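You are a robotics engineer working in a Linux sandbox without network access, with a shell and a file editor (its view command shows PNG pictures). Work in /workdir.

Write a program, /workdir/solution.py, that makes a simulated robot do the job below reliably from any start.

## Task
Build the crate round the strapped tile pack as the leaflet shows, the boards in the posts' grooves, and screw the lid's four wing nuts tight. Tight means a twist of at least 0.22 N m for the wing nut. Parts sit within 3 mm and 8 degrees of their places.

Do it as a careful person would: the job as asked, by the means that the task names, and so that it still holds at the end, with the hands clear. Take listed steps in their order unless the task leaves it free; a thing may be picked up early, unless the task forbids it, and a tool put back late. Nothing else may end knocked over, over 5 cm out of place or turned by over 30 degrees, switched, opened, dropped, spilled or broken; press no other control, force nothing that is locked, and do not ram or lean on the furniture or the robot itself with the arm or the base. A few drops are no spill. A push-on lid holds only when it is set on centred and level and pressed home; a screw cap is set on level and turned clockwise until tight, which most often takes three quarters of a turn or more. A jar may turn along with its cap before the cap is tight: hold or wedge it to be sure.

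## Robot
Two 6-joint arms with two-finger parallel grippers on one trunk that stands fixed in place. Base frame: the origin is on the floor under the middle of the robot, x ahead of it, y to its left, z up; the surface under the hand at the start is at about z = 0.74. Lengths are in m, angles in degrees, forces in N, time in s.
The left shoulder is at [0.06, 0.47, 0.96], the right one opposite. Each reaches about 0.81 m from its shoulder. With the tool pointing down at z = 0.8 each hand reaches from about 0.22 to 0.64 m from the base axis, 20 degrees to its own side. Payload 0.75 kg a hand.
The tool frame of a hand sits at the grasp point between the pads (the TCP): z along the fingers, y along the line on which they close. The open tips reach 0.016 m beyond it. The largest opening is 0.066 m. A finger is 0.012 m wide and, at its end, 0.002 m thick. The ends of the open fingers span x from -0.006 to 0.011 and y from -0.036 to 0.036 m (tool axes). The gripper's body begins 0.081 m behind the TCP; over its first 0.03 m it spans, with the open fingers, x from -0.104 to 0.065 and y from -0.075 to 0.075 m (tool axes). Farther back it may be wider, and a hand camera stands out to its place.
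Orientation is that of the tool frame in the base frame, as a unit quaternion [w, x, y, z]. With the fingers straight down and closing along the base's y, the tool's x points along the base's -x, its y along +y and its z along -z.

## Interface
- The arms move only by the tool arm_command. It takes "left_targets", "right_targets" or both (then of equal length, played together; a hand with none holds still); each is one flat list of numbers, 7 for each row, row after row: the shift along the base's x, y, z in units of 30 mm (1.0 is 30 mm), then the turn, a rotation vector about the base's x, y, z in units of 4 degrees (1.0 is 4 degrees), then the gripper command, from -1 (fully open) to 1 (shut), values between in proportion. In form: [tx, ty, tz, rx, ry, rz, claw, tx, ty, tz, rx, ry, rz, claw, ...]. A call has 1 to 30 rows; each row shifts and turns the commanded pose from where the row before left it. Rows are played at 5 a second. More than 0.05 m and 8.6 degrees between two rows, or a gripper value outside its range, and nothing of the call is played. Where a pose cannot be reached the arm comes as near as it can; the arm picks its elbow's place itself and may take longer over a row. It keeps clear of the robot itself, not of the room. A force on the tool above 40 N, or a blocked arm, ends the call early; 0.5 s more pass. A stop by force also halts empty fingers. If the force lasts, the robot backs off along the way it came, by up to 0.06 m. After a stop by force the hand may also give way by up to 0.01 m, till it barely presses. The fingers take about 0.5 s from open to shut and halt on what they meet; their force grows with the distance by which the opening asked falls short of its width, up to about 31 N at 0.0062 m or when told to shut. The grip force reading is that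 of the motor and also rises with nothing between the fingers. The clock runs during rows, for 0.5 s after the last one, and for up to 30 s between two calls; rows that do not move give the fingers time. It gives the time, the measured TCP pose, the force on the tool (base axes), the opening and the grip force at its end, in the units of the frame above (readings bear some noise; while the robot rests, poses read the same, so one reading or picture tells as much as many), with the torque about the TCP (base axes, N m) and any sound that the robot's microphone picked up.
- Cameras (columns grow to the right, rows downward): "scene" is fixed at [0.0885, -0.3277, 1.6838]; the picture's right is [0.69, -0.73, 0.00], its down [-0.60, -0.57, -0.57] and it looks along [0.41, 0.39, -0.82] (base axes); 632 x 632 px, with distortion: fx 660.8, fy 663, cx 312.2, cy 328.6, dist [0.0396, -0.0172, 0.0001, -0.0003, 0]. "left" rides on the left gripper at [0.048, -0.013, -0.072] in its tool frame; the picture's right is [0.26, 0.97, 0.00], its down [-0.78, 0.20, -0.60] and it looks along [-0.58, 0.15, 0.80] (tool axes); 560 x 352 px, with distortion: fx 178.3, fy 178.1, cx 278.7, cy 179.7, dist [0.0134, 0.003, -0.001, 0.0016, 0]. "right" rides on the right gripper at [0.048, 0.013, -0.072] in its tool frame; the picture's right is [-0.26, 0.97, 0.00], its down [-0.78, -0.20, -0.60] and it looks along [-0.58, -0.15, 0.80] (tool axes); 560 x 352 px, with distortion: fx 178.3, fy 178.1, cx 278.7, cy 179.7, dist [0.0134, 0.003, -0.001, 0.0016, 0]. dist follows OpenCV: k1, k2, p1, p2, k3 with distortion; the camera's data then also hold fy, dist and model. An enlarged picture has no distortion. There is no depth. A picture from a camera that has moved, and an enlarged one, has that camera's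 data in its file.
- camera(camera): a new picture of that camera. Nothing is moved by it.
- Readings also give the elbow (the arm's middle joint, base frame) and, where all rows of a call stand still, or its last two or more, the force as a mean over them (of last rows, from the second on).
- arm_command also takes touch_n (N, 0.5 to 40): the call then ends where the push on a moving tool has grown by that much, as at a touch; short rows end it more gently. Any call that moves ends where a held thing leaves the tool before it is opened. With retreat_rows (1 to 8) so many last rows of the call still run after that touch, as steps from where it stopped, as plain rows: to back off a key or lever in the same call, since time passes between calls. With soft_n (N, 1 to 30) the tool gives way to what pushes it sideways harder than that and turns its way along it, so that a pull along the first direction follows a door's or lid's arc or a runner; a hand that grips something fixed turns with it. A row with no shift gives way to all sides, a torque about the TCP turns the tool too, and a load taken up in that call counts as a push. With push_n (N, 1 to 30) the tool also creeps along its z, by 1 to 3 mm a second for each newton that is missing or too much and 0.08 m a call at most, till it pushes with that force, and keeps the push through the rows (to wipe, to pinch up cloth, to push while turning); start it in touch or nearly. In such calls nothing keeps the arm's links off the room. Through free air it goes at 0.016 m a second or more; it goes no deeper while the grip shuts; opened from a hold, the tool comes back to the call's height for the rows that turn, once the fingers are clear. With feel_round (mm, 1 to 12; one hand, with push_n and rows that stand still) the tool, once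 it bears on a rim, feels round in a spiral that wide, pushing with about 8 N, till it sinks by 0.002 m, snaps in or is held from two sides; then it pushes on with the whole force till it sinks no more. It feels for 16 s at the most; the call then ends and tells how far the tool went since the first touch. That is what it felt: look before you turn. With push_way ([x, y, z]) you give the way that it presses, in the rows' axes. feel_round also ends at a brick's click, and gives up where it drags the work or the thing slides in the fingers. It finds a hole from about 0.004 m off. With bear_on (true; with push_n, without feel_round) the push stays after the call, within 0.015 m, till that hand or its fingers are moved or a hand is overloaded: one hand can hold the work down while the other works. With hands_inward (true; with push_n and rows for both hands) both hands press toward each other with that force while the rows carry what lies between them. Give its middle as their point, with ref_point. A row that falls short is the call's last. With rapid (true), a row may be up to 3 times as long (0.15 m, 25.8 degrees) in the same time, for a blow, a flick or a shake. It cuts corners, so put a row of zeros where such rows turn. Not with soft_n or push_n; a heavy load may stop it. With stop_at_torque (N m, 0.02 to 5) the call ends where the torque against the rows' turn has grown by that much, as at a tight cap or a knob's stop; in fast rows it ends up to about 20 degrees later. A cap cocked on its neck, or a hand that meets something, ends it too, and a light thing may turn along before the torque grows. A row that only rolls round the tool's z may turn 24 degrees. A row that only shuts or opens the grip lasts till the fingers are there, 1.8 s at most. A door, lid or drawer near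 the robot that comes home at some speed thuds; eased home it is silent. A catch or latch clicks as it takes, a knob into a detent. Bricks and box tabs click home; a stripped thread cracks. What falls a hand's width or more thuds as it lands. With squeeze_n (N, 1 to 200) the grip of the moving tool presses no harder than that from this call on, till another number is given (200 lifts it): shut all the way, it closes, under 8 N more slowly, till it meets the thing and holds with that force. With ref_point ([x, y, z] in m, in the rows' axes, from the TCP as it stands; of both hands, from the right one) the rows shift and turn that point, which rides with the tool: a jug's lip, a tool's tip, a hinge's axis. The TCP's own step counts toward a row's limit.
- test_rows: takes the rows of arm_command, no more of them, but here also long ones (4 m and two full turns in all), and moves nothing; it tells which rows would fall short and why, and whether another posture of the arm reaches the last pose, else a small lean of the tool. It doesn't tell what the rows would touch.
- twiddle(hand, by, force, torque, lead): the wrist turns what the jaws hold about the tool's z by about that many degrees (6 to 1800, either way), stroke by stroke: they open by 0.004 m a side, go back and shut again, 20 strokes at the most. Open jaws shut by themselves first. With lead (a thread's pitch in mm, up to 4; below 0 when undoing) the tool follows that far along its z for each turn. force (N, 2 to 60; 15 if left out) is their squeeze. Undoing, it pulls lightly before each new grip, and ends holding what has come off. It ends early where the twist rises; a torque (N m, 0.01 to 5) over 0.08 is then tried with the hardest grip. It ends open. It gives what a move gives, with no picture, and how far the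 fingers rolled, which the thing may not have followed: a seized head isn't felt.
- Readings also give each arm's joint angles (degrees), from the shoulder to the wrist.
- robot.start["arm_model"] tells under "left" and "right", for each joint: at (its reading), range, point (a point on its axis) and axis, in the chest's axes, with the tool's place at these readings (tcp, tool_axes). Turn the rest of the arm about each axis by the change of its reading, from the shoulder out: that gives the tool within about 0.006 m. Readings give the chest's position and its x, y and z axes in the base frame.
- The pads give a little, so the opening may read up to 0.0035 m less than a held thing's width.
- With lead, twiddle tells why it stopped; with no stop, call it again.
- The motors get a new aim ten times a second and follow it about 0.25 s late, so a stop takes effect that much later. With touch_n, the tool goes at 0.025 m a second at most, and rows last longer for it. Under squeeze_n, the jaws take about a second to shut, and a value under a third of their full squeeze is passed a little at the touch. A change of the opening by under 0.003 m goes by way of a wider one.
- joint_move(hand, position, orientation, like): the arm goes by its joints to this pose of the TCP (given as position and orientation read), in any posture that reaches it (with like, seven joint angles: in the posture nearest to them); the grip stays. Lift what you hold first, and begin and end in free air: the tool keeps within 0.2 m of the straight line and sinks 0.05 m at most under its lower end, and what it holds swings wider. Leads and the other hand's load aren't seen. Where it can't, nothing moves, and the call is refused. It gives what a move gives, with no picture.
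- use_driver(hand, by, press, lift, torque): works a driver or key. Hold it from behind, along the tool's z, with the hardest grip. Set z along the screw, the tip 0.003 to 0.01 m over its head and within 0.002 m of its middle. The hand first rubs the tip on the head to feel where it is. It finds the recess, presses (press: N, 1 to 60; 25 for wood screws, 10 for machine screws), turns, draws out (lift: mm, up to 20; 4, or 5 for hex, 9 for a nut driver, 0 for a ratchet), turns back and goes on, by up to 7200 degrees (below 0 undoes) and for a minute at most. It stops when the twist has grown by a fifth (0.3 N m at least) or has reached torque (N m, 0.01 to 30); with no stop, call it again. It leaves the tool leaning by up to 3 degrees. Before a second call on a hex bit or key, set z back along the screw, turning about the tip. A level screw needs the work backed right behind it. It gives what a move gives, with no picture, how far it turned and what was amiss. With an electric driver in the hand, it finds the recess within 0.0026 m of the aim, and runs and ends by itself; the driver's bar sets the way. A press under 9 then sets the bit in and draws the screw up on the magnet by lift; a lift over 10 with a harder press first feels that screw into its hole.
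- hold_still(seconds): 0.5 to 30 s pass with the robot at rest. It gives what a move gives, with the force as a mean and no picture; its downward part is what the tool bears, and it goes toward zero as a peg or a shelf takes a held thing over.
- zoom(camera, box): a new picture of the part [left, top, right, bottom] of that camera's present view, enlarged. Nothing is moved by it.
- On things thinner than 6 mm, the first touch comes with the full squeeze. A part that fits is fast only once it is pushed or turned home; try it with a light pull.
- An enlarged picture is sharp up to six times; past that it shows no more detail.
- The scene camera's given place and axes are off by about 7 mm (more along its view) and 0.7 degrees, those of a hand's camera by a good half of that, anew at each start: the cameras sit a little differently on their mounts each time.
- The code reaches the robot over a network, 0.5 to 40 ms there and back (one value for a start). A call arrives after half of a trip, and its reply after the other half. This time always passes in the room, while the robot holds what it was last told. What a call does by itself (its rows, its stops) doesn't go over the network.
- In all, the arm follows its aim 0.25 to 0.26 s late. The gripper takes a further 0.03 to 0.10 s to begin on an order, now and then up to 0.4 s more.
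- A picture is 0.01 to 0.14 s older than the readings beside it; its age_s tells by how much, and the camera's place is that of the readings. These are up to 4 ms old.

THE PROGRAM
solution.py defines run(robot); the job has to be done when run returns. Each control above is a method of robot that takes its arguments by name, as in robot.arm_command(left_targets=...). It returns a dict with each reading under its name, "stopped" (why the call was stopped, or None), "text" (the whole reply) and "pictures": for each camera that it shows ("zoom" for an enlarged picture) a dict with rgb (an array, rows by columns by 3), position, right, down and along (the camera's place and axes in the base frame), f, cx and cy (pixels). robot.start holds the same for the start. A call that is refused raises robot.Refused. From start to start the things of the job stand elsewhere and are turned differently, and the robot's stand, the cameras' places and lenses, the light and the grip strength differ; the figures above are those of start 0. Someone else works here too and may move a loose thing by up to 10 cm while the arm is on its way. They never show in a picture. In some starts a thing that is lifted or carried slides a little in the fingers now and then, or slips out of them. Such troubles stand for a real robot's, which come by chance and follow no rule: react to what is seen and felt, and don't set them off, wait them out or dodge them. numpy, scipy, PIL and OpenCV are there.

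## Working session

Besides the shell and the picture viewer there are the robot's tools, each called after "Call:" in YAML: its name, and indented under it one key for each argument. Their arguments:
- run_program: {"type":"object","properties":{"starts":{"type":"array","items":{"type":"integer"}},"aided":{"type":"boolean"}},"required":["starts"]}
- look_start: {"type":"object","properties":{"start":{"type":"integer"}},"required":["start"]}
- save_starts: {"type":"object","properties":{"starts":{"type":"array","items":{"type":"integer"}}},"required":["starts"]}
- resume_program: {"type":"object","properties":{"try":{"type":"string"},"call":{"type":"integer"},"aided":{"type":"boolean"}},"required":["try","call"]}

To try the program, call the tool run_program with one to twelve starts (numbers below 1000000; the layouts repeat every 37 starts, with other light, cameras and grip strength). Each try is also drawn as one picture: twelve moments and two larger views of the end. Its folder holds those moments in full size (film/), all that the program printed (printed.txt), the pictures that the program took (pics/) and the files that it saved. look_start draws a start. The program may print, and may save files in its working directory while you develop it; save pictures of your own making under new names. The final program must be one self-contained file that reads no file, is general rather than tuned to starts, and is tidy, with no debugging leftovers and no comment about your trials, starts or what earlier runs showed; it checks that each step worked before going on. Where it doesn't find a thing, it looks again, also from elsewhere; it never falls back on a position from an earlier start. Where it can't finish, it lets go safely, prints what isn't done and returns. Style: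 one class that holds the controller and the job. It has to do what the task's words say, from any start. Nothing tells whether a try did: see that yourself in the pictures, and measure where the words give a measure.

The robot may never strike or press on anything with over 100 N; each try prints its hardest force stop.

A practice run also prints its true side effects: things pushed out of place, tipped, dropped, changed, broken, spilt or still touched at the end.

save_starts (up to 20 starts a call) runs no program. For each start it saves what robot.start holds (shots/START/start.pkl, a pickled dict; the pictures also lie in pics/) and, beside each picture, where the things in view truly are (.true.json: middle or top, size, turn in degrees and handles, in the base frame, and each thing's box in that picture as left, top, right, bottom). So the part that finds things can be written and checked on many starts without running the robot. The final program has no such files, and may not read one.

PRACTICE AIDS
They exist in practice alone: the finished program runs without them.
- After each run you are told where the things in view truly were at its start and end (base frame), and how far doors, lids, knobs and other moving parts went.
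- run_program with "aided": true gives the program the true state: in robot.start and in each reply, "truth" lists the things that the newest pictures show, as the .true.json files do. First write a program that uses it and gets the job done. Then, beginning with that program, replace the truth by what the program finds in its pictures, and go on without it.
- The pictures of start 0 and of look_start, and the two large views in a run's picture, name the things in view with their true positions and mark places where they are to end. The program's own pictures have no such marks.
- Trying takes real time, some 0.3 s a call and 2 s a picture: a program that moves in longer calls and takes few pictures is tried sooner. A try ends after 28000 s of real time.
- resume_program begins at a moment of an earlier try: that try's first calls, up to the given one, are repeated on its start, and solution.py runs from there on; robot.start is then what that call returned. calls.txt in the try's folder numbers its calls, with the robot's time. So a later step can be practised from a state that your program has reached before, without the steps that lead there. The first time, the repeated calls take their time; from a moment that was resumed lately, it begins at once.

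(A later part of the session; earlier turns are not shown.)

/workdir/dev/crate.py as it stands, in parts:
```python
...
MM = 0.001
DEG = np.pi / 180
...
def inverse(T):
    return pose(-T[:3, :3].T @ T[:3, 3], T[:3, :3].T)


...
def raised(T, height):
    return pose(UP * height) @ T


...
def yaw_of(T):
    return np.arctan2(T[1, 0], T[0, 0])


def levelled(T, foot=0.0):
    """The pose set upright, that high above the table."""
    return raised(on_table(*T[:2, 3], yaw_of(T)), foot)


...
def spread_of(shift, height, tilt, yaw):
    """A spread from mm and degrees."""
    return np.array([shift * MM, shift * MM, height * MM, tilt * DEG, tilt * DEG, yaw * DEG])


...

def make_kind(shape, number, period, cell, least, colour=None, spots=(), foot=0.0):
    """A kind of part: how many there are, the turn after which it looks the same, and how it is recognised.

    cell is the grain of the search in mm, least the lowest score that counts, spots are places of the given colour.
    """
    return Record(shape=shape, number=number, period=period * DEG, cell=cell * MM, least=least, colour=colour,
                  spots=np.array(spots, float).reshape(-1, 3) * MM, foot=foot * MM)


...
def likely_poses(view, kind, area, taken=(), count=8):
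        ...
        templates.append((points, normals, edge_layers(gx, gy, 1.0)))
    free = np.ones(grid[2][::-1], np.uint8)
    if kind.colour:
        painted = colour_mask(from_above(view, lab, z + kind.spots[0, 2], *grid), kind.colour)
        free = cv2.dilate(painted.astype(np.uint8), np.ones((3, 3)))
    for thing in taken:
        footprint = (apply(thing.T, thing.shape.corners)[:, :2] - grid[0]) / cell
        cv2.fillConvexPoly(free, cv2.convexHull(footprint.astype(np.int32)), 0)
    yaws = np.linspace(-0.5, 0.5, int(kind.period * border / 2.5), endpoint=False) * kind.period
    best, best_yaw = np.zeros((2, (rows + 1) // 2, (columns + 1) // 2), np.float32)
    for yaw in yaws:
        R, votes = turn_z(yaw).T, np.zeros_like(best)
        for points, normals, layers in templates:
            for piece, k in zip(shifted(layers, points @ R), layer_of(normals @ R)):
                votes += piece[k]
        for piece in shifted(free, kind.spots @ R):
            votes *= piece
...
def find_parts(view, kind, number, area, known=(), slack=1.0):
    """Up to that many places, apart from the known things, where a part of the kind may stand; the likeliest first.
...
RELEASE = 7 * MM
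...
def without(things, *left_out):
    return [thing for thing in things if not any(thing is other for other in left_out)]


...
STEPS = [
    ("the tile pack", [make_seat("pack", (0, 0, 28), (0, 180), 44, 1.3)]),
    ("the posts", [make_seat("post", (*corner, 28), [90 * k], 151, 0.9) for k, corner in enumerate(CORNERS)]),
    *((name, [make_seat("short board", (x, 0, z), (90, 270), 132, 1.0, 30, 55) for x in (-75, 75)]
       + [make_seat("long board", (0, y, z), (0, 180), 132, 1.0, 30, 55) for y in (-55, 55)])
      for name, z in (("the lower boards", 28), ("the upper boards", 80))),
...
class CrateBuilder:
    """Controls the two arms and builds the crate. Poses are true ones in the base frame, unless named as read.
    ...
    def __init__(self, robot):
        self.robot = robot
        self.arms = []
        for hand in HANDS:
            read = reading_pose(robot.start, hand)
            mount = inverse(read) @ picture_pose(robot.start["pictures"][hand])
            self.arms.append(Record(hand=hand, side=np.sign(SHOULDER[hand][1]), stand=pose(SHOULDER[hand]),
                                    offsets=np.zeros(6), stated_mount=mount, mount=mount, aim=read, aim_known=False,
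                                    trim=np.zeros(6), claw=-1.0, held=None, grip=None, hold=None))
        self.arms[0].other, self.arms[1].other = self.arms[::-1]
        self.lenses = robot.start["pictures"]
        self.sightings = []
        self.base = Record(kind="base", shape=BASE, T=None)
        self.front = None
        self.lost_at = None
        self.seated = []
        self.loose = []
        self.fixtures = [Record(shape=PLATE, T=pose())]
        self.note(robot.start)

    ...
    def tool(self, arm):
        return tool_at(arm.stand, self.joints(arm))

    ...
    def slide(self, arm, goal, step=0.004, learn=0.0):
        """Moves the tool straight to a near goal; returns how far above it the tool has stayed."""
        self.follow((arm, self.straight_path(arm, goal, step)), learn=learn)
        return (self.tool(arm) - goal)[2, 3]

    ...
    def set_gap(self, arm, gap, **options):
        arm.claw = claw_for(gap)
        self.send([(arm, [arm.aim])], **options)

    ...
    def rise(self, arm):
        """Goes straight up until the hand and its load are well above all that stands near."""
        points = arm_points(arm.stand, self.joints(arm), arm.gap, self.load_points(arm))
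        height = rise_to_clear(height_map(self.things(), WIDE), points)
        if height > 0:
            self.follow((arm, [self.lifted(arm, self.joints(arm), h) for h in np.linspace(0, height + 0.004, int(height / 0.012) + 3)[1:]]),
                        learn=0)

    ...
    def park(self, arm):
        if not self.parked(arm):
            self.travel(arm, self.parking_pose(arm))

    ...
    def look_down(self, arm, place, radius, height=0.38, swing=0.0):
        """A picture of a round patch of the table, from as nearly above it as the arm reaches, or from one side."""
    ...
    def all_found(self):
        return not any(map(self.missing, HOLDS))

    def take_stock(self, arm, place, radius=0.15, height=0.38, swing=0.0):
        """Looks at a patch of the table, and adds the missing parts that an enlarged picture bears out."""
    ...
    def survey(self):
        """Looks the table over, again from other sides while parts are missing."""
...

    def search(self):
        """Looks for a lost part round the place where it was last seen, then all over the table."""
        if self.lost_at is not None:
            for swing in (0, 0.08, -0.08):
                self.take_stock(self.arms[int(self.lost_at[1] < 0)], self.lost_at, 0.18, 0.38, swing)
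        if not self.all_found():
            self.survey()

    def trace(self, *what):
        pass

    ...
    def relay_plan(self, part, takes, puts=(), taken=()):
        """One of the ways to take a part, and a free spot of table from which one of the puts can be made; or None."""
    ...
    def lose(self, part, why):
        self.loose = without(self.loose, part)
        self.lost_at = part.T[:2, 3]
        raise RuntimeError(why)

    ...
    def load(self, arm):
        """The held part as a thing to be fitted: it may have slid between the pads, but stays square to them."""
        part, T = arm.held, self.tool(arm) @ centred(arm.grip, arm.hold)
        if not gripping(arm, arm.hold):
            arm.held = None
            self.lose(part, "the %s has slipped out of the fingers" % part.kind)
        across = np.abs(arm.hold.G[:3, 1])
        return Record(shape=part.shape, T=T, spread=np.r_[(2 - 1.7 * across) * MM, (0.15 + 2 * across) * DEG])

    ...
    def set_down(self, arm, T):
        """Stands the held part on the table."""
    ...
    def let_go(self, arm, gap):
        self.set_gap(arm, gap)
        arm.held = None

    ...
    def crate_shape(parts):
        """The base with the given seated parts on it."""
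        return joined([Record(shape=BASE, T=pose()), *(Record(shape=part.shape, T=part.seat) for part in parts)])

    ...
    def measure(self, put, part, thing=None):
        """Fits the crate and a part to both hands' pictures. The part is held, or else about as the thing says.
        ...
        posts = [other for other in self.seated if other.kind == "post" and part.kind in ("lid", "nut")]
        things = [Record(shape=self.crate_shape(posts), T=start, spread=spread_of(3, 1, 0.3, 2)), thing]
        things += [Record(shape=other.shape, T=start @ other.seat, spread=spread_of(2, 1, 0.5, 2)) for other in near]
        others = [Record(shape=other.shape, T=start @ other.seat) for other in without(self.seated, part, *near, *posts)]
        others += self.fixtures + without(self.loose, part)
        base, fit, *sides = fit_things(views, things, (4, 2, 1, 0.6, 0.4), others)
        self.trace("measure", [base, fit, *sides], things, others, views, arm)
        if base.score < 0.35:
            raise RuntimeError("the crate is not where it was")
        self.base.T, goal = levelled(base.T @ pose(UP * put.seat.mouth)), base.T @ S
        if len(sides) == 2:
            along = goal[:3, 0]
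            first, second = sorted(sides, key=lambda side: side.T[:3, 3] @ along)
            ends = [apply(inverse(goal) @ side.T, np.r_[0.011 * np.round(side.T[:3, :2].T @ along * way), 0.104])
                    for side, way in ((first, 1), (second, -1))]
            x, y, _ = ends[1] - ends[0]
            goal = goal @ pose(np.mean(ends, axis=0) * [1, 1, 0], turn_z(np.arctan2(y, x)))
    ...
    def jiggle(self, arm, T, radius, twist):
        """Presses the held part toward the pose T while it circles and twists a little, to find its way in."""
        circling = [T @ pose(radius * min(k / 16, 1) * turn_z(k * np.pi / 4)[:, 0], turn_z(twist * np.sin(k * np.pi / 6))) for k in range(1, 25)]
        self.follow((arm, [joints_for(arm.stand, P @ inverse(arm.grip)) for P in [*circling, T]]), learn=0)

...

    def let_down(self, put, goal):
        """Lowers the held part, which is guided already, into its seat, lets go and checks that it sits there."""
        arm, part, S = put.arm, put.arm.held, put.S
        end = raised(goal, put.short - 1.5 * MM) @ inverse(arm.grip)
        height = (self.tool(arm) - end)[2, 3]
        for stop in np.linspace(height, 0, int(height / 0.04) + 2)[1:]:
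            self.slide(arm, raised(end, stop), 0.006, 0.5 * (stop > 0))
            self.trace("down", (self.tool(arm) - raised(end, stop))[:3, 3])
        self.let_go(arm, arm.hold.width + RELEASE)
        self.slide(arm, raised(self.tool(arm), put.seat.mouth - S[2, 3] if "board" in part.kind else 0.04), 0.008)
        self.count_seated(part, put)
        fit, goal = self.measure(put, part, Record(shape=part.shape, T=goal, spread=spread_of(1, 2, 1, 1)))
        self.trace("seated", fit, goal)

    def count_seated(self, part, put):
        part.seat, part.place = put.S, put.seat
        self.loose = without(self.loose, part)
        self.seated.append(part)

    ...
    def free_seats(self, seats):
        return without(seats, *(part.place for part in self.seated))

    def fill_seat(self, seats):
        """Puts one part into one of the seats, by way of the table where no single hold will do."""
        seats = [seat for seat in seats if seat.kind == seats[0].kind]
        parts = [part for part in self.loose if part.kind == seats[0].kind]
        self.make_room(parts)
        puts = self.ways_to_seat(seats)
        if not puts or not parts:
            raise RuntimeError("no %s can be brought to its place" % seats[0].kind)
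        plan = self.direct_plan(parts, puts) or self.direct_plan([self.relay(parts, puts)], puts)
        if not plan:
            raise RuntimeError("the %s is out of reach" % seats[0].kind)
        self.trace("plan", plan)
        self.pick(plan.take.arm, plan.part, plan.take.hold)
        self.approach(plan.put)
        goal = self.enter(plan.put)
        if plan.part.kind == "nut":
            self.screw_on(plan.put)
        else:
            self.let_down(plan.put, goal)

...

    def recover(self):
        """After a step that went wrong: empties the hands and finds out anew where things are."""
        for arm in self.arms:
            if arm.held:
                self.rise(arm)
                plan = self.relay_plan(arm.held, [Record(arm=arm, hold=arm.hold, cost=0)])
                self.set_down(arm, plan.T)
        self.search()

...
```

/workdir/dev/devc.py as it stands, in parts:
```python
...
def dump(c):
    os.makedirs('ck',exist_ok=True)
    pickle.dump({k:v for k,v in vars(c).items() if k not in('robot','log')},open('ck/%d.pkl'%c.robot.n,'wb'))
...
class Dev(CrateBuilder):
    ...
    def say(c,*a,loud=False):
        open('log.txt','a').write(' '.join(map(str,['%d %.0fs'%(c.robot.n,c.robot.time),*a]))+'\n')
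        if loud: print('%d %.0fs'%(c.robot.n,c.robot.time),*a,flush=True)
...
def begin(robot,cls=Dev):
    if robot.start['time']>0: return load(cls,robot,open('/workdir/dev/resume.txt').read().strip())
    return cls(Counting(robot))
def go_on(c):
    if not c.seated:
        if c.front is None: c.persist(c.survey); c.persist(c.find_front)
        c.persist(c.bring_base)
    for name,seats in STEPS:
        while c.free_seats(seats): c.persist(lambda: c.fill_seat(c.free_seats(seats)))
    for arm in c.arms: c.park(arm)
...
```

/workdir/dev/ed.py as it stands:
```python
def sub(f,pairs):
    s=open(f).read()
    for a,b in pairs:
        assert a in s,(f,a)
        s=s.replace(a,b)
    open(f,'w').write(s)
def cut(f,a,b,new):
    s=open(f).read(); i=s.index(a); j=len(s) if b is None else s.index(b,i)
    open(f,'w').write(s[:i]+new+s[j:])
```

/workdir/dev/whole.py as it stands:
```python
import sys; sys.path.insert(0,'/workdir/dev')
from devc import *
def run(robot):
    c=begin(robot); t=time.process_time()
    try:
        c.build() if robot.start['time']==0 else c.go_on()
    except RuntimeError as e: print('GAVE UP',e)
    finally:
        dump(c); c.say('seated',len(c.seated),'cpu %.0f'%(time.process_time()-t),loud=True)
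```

```bash
cd /workdir; ls runs | tail -3; ls runs/041_start14; cat runs/041_start14/printed.txt | cut -c1-220; head -5 runs/041_start14/calls.txt | cut -c1-200; wc -l runs/041_start14/calls.txt runs/034_start14/calls.txt
```

```text
039_start26
040_start26
041_start14
calls.txt
ck
dbg
film
film.png
log.txt
ms
pics
printed.txt
solution.py
864 1019s AT 864
870 1019s start mine [  2.9  -1.9 171. ] yaw 0.85 z [21.7 19.7 18.4 20.4] TRUE lid [ -5.    1.9 169. ] yaw 1.00 base [319. 114. -91.] F [12.9 22.8  2.1]
881 1028s over 0 mine [ -0.9  -1.2 155.8] yaw -0.11 z [4.9 4.9 4.8 4.8] TRUE lid [ -8.1   2.9 155. ] yaw 0.00 base [319. 114. -91.] F [3.4 4.5 3.7]
888 1030s pressed mine [ -3.5  -0.9 151.5] yaw 0.08 z [0.9 0.7 0.1 0.4] TRUE lid [ -8.1   3.9 151. ] yaw 0.00 base [319. 114. -91.] F [2.1 5.7 8.9]
895 1036s jiggled mine [ -4.8  -1.4 151.7] yaw 0.01 z [1.1 0.9 0.4 0.6] TRUE lid [ -8.1   3.9 151. ] yaw 0.00 base [319. 114. -91.] F [14.9 26.9  2.9]
902 1038s lifted mine [ -5.1  -2.2 158.5] yaw 0.08 z [8.5 6.7 6.6 8.4] TRUE lid [ -6.1   2.9 157. ] yaw 0.00 base [319. 114. -91.] F [ 1.8  2.5 -9.7]
913 1047s over 1 mine [ -2.9  -0.7 157.4] yaw 0.30 z [6.8 6.1 6.1 6.8] TRUE lid [ -3.1   3.9 157. ] yaw 0.00 base [319. 114. -91.] F [-3.5 -7.3  1.6]
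920 1049s pressed mine [ -4.3   0.8 151.6] yaw -0.01 z [0.6 0.4 0.5 0.7] TRUE lid [ -3.1   4.9 151. ] yaw 0.00 base [319. 114. -91.] F [10.  17.9  7.6]
927 1055s jiggled mine [ -4.5   0.8 151.7] yaw 0.06 z [0.7 0.9 0.7 0.5] TRUE lid [ -2.1   5.  151. ] yaw 0.00 base [319. 114. -91.] F [14.2 27.2  1.5]
934 1057s lifted mine [ -3.1   0.2 157.9] yaw 0.32 z [7.6 6.2 6.3 7.7] TRUE lid [ -1.1   5.  157. ] yaw 0.00 base [319. 114. -91.] F [ 1.5  2.2 -9.9]
945 1066s over 2 mine [  1.5  -1.3 157. ] yaw -0.09 z [6.2 5.7 5.9 6.4] TRUE lid [  2.9   3.1 156. ] yaw 0.00 base [319. 114. -91.] F [-3.1 -7.4  2.9]
952 1068s pressed mine [ -2.3  -1.2 151.7] yaw -0.12 z [0.9 0.8 0.4 0.6] TRUE lid [ -0.1   3.  151. ] yaw 0.00 base [319. 114. -91.] F [-2.  -5.9  8.9]
959 1074s jiggled mine [ -2.1  -3.9 143.3] yaw 0.47 z [-6.8 -9.2 -8.7 -6.2] TRUE lid [  1.   1. 140.] yaw 0.00 base [319. 114. -91.] F [14.2 24.7 -1.8]
966 1077s lifted mine [ -3.3  -4.7 157.1] yaw 0.71 z [7.  4.2 5.1 8. ] TRUE lid [ -1.  -0. 154.] yaw 1.00 base [319. 114. -91.] F [  2.    3.2 -10. ]
977 1086s over 3 mine [  0.8  -0.1 158.5] yaw 1.26 z [7.6 7.9 7.5 7.2] TRUE lid [  2.9   5.1 157. ] yaw 1.00 base [319. 114. -91.] F [1.7 1.9 4.6]
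984 1088s pressed mine [ -1.8   1.  151.8] yaw 1.12 z [1.1 0.9 0.5 0.7] TRUE lid [  0.9   5.  151. ] yaw 1.00 base [319. 114. -91.] F [ 4.9  6.4 11.3]
991 1094s jiggled mine [ -3.3   0.5 151.8] yaw 1.20 z [1.1 0.9 0.6 0.7] TRUE lid [ -0.1   5.  151. ] yaw 1.00 base [319. 114. -91.] F [13.7 24.4  1.7]
998 1096s lifted mine [ -2.4   0.1 157.3] yaw 1.27 z [6.9 5.5 5.6 7. ] TRUE lid [ -0.1   5.  156. ] yaw 1.00 base [319. 114. -91.] F [  1.2   3.  -10.9]
1009 1105s over 4 mine [  2.8  -0.4 153.9] yaw -0.49 z [3.3 2.7 2.5 3.2] TRUE lid [  5.9   4.1 152. ] yaw -1.00 base [319. 114. -91.] F [3.8 3.1 3.7]
1016 1107s pressed mine [  2.    0.1 151.8] yaw -0.28 z [1.1 0.8 0.6 0.8] TRUE lid [  4.9   4.1 151. ] yaw 0.00 base [319. 114. -91.] F [-3.8 -5.4  6.6]
1023 1113s jiggled mine [  0.2   3.1 152. ] yaw -0.78 z [1.3 1.2 0.7 0.8] TRUE lid [  2.9   7.1 151. ] yaw -1.00 base [319. 114. -91.] F [10.9 18.3 -2.3]
1030 1115s lifted mine [  2.4   2.4 159.5] yaw -0.67 z [9.4 7.9 7.6 9.1] TRUE lid [  4.9   7.1 158. ] yaw -1.00 base [319. 114. -91.] F [  1.4   2.8 -10.4]
1041 1124s over 5 mine [ -2.6  -0.6 155. ] yaw -0.19 z [3.6 4.3 4.4 3.7] TRUE lid [  0.9   4.  153. ] yaw 0.00 base [319. 114. -91.] F [3.1 4.3 5.2]
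1048 1126s pressed mine [ -3.4   0.3 152. ] yaw 0.16 z [1.3 1.  0.6 1. ] TRUE lid [ -0.1   5.  151. ] yaw 0.00 base [319. 114. -91.] F [ 6.9 10.9 10.4]
1049 1143s None time: 1142.9

1055 1143s jiggled mine [ -4.2  -0.  151.8] yaw 0.16 z [1.2 0.5 0.5 1.1] TRUE lid [ -1.1   3.  151. ] yaw -1.00 base [321. 114. -91.] F [-4.7  0.3 15.4]
1063 1145s lifted mine [ -5.4   2.  159.3] yaw -0.13 z [7.3 9.6 9.2 6.9] TRUE lid [ -3.1   4.9 157. ] yaw -1.00 base [321. 114. -91.] F [ -8.8 -13.5  -4.2]
1074 1154s over 6 mine [ -0.1  -1.5 157.2] yaw 0.07 z [6.2 6.  6.1 6.3] TRUE lid [  2.   2. 156.] yaw -1.00 base [321. 114. -91.] F [ 1.1 -0.1  4.7]
1081 1156s pressed mine [ -2.4  -1.9 150.7] yaw -0.03 z [-1.2  0.8  0.6 -1.4] TRUE lid [ -0.   2. 148.] yaw 0.00 base [321. 114. -91.] F [-0.1 -1.6  7.3]
1082 1170s stopped in row 3 (right hand): it sank and bears again, or is held from two sides; the commanded pose is now the measured one time: 1169.5

1088 1170s jiggled mine [ -3.1  -2.1 142.1] yaw 0.31 z [ -5.3 -12.  -12.6  -5.8] TRUE lid [ -0.   1. 136.] yaw 0.00 base [322. 116. -91.] F [-1.8 -3.3 -0.9]
1096 1173s lifted mine [ -2.6  -4.1 155.7] yaw 0.36 z [9.1 0.5 0.3 8.9] TRUE lid [  0.  -1. 149.] yaw 0.00 base [322. 114. -91.] F [ 2.8  4.4 -0.2]
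1106 1179s over 7 mine [  0.    0.3 157.1] yaw 0.95 z [6.1 6.3 6.  5.8] TRUE lid [  2.9   4.1 155. ] yaw 1.00 base [322. 114. -91.] F [1.7 2.  4.4]
1113 1181s pressed mine [ -1.2   1.1 152.6] yaw 0.94 z [1.7 1.8 1.6 1.5] TRUE lid [  2.9   4.1 151. ] yaw 1.00 base [322. 114. -91.] F [-10.6 -14.7   6.4]
1114 1197s stopped in row 3 (right hand): it sank and bears again, or is held from two sides; the commanded pose is now the measured one time: 1197.1

1120 1197s jiggled mine [ -3.4  -4.8 137.4] yaw 0.91 z [ -1.4 -26.1 -25.8  -1.1] TRUE lid [ -3.   -1.1 121. ] yaw 0.00 base [322. 114. -91.] F [ 9.2 11.1  4.8]
1128 1201s lifted mine [ -2.   -5.4 163.6] yaw 0.82 z [25.4 -1.7 -0.2 26.9] TRUE lid [ -3.  -1. 145.] yaw 0.00 base [321. 112. -90.] F [-4.7 -4.8 -3.3]
1 0.0 s zoom
2 1.1 s joint_move
3 3.3 s arm_command
4 3.3 s zoom
5 6.2 s arm_command
 1128 runs/041_start14/calls.txt
 1065 runs/034_start14/calls.txt
 2193 total
```

View /workdir/runs/041_start14/film.png

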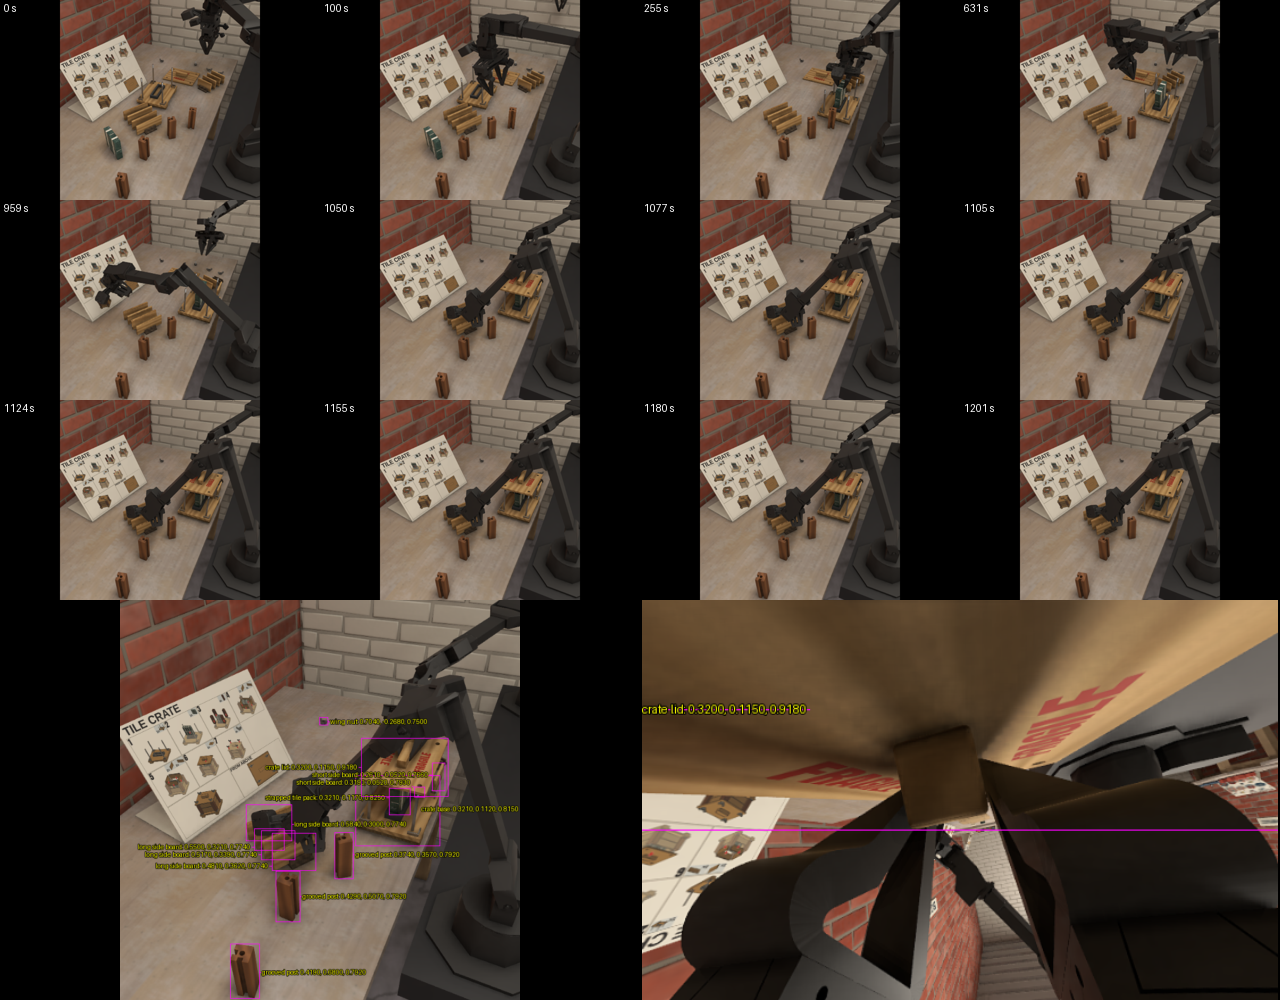

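```bash
cd /workdir; diff <(head -848 runs/034_start14/calls.txt) <(head -848 runs/041_start14/calls.txt) | head -20; diff <(head -848 runs/034_start14/calls.txt) <(head -848 runs/041_start14/calls.txt) | grep -c '^<'; for k in 50 100 130 160 200 255 300 500 848; do sed -n ${k}p runs/034_start14/calls.txt; sed -n ${k}p runs/041_start14/calls.txt; done; grep -n "stopped" runs/034_start14/log.txt | head
```

```text
6c6
< 6 6.3 s zoom
---
> 6 6.2 s zoom
11,12c11,12
< 11 17.3 s arm_command
< 12 17.3 s zoom
---
> 11 17.4 s arm_command
> 12 17.4 s zoom
18,20c18,20
< 18 26.7 s zoom
< 19 29.5 s arm_command
< 20 29.5 s zoom
---
> 18 26.8 s zoom
> 19 29.6 s arm_command
> 20 29.6 s zoom
22,23c22,23
< 22 32.0 s zoom
771
50 78.9 s zoom
50 79.0 s zoom
100 113.7 s zoom
100 113.7 s zoom
130 163.1 s zoom
130 163.0 s zoom
160 204.9 s arm_command
160 204.2 s arm_command
200 253.8 s zoom
200 253.3 s zoom
255 302.3 s zoom
255 301.1 s zoom
300 356.2 s zoom
300 354.7 s zoom
500 604.7 s arm_command
500 601.3 s arm_command
848 1024.7 s zoom
848 990.1 s zoom
```

```bash
cd /workdir; cat > /tmp/e2.py <<'EOF'
import sys; sys.path.insert(0,'/workdir/dev')
from ed import *
sub('src/c_vision.py',[
('def make_kind(shape, number, period, cell, least, colour=None, spots=(), foot=0.0):','def make_kind(shape, number, period, cell, least, colour=None, spots=(), foot=0.0, heading=0.0):'),
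('foot=foot * MM)','foot=foot * MM, heading=heading)'),
('    yaws = np.linspace(-0.5','    yaws = kind.heading + np.linspace(-0.5'),
])
sub('src/e_control.py',[('self.lost_at = None','self.lost = None')])
cut('src/f_look.py','    def search(self):','    def trace(','''    def find_crate(self):
        """Finds the crate, as far as it is built, after it has been pushed or moved."""
        kind = make_kind(self.crate_shape(self.seated), 1, 120, 2.5, 0.33, heading=yaw_of(self.base.T))
        place = self.base.T[:2, 3]
        for swing, arm in itertools.product((0, 0.08, -0.08), self.arms[::1 if place[1] > 0 else -1]):
            view = self.look_down(arm, place, 0.22, 0.45, swing)
            for fit in find_parts(view, kind, 1, place + [[-0.13], [0.13]], slack=2) if view else ():
                self.trace("refit", view, self.base, fit, ())
                if fit.score > kind.least:
                    self.base.T = levelled(fit.T)
                    return
        raise RuntimeError("the crate is not to be seen")

    def search(self):
        """Looks for what was lost round the place where it was last seen, then all over the table."""
        if self.lost is self.base:
            self.find_crate()
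        for swing in (0, 0.08, -0.08):
            self.take_stock(self.arms[int(self.lost.T[1, 3] < 0)], self.lost.T[:2, 3], 0.18, 0.38, swing)
        if not self.all_found():
            self.survey()
        self.lost = None

''')
sub('src/g_handle.py',[
('''        self.loose = without(self.loose, part)
        self.lost_at = part.T[:2, 3]
''','''        self.loose, self.seated, self.lost = without(self.loose, part), without(self.seated, part), part
'''),
('''            arm.held = None
            self.lose(part, "the %s has slipped''','''            arm.held, part.T = None, T
            self.lose(part, "the %s has slipped'''),
('''            raise RuntimeError("the crate is not where it was")''','''            self.lose(self.base, "the crate is not where it was")'''),
])
cut('src/g_handle.py','    def let_down(','    def count_seated','''    def let_down(self, put, goal):
        """Lowers the held part, which is guided already, into its seat, lets go and checks that it sits there."""
        arm, part, S = put.arm, put.arm.held, put.S
        end = raised(goal, put.short - 1.5 * MM)
        height = (self.tool(arm) @ arm.grip - end)[2, 3]
        for stop in np.linspace(height, 0, int(height / 0.04) + 2)[1:]:
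            short = self.slide(arm, raised(end, stop) @ inverse(arm.grip), 0.006, 0.5 * (stop > 0))
            self.trace("down", (self.tool(arm) @ arm.grip - raised(end, stop))[:3, 3])
        if short > 4 * MM:
            self.jiggle(arm, raised(end, -2 * MM), 1.2 * MM, (3 if part.kind == "post" else 1) * DEG)
            self.trace("down", (self.tool(arm) @ arm.grip - end)[:3, 3])
        self.let_go(arm, arm.hold.width + RELEASE)
        self.slide(arm, raised(self.tool(arm), put.seat.mouth - S[2, 3] if "board" in part.kind else 0.04), 0.008)
        self.count_seated(part, put)
        fit, goal = self.measure(put, part, Record(shape=part.shape, T=goal, spread=spread_of(1, 2, 1, 1)))
        self.trace("seated", fit, goal)

''')
cut('src/h_job.py','    def recover(self):',None,'''    def empty_hands(self):
        """Stands what a hand holds on the table, and opens fingers that are shut on nothing."""
        for arm in self.arms:
            if arm.held:
                self.rise(arm)
                plan = self.relay_plan(arm.held, [Record(arm=arm, hold=arm.hold, cost=0)])
                if plan is None:
                    raise RuntimeError("there is no room to put the %s down" % arm.held.kind)
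                self.set_down(arm, plan.T)
            elif arm.claw == 1:
                self.set_gap(arm, arm.gap + 0.02)

    def persist(self, step):
        """Takes a step. Where it goes wrong, empties the hands, looks for what is lost, and takes it anew."""
        for _ in range(5):
            try:
                self.empty_hands()
                if self.lost:
                    self.search()
                return step()
            except (RuntimeError, self.robot.Refused) as error:
                self.trace("trouble", error)
                trouble = error
        raise RuntimeError(trouble)

    def stand_clear(self):
        for arm in self.arms:
            self.park(arm)

    def build(self):
        """Does the whole job, or else stops safely and tells what is not done."""
        try:
            for step in (self.prepare, self.survey, self.find_front, self.bring_base):
                self.persist(step)
            for _, seats in STEPS:
                while self.free_seats(seats):
                    self.persist(lambda: self.fill_seat(self.free_seats(seats)))
        except RuntimeError as error:
            print("Not done: %s, because %s." % (", ".join(name for name, seats in STEPS if self.free_seats(seats)), error))
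        self.lost = None
        try:
            self.persist(self.stand_clear)
        except RuntimeError as error:
            print("The hands are not parked, because %s." % error)


def run(robot):
    CrateBuilder(robot).build()
''')
sub('src/h_job.py',[('''    def fill_seat(self, seats):
        """Puts one part into one of the seats, by way of the table where no single hold will do."""
''','''    def fill_seat(self, seats):
        """Puts one part into one of the seats, by way of the table where no single hold will do."""
        if not seats:
            return
''')])
cut('dev/devc.py','def go_on(c):',None,'')
open('dev/whole.py','w').write('''import sys; sys.path.insert(0,'/workdir/dev')
from devc import *
def run(robot):
    c=begin(robot); t=time.process_time()
    try: c.build()
    finally:
        dump(c); c.say('seated',len(c.seated),'cpu %.0f'%(time.process_time()-t),loud=True)
''')
EOF
python3 /tmp/e2.py && sh src/build.sh && cp dev/whole.py solution.py && python3 -c "
import sys; sys.path.insert(0,'dev')
import devc; print('ok')"; python3 -m pyflakes dev/crate.py 2>&1 | head; free -m; df -h /workdir | tail -1; du -sh runs
```

```text
ok
python3.13: No module named pyflakes
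               total        used        free      shared  buff/cache   available
Mem:            3984         388        3532          13         291        3596
Swap:              0           0           0
/dev/vda        252G  4.3G   77G   6% /
2.7G	runs
```

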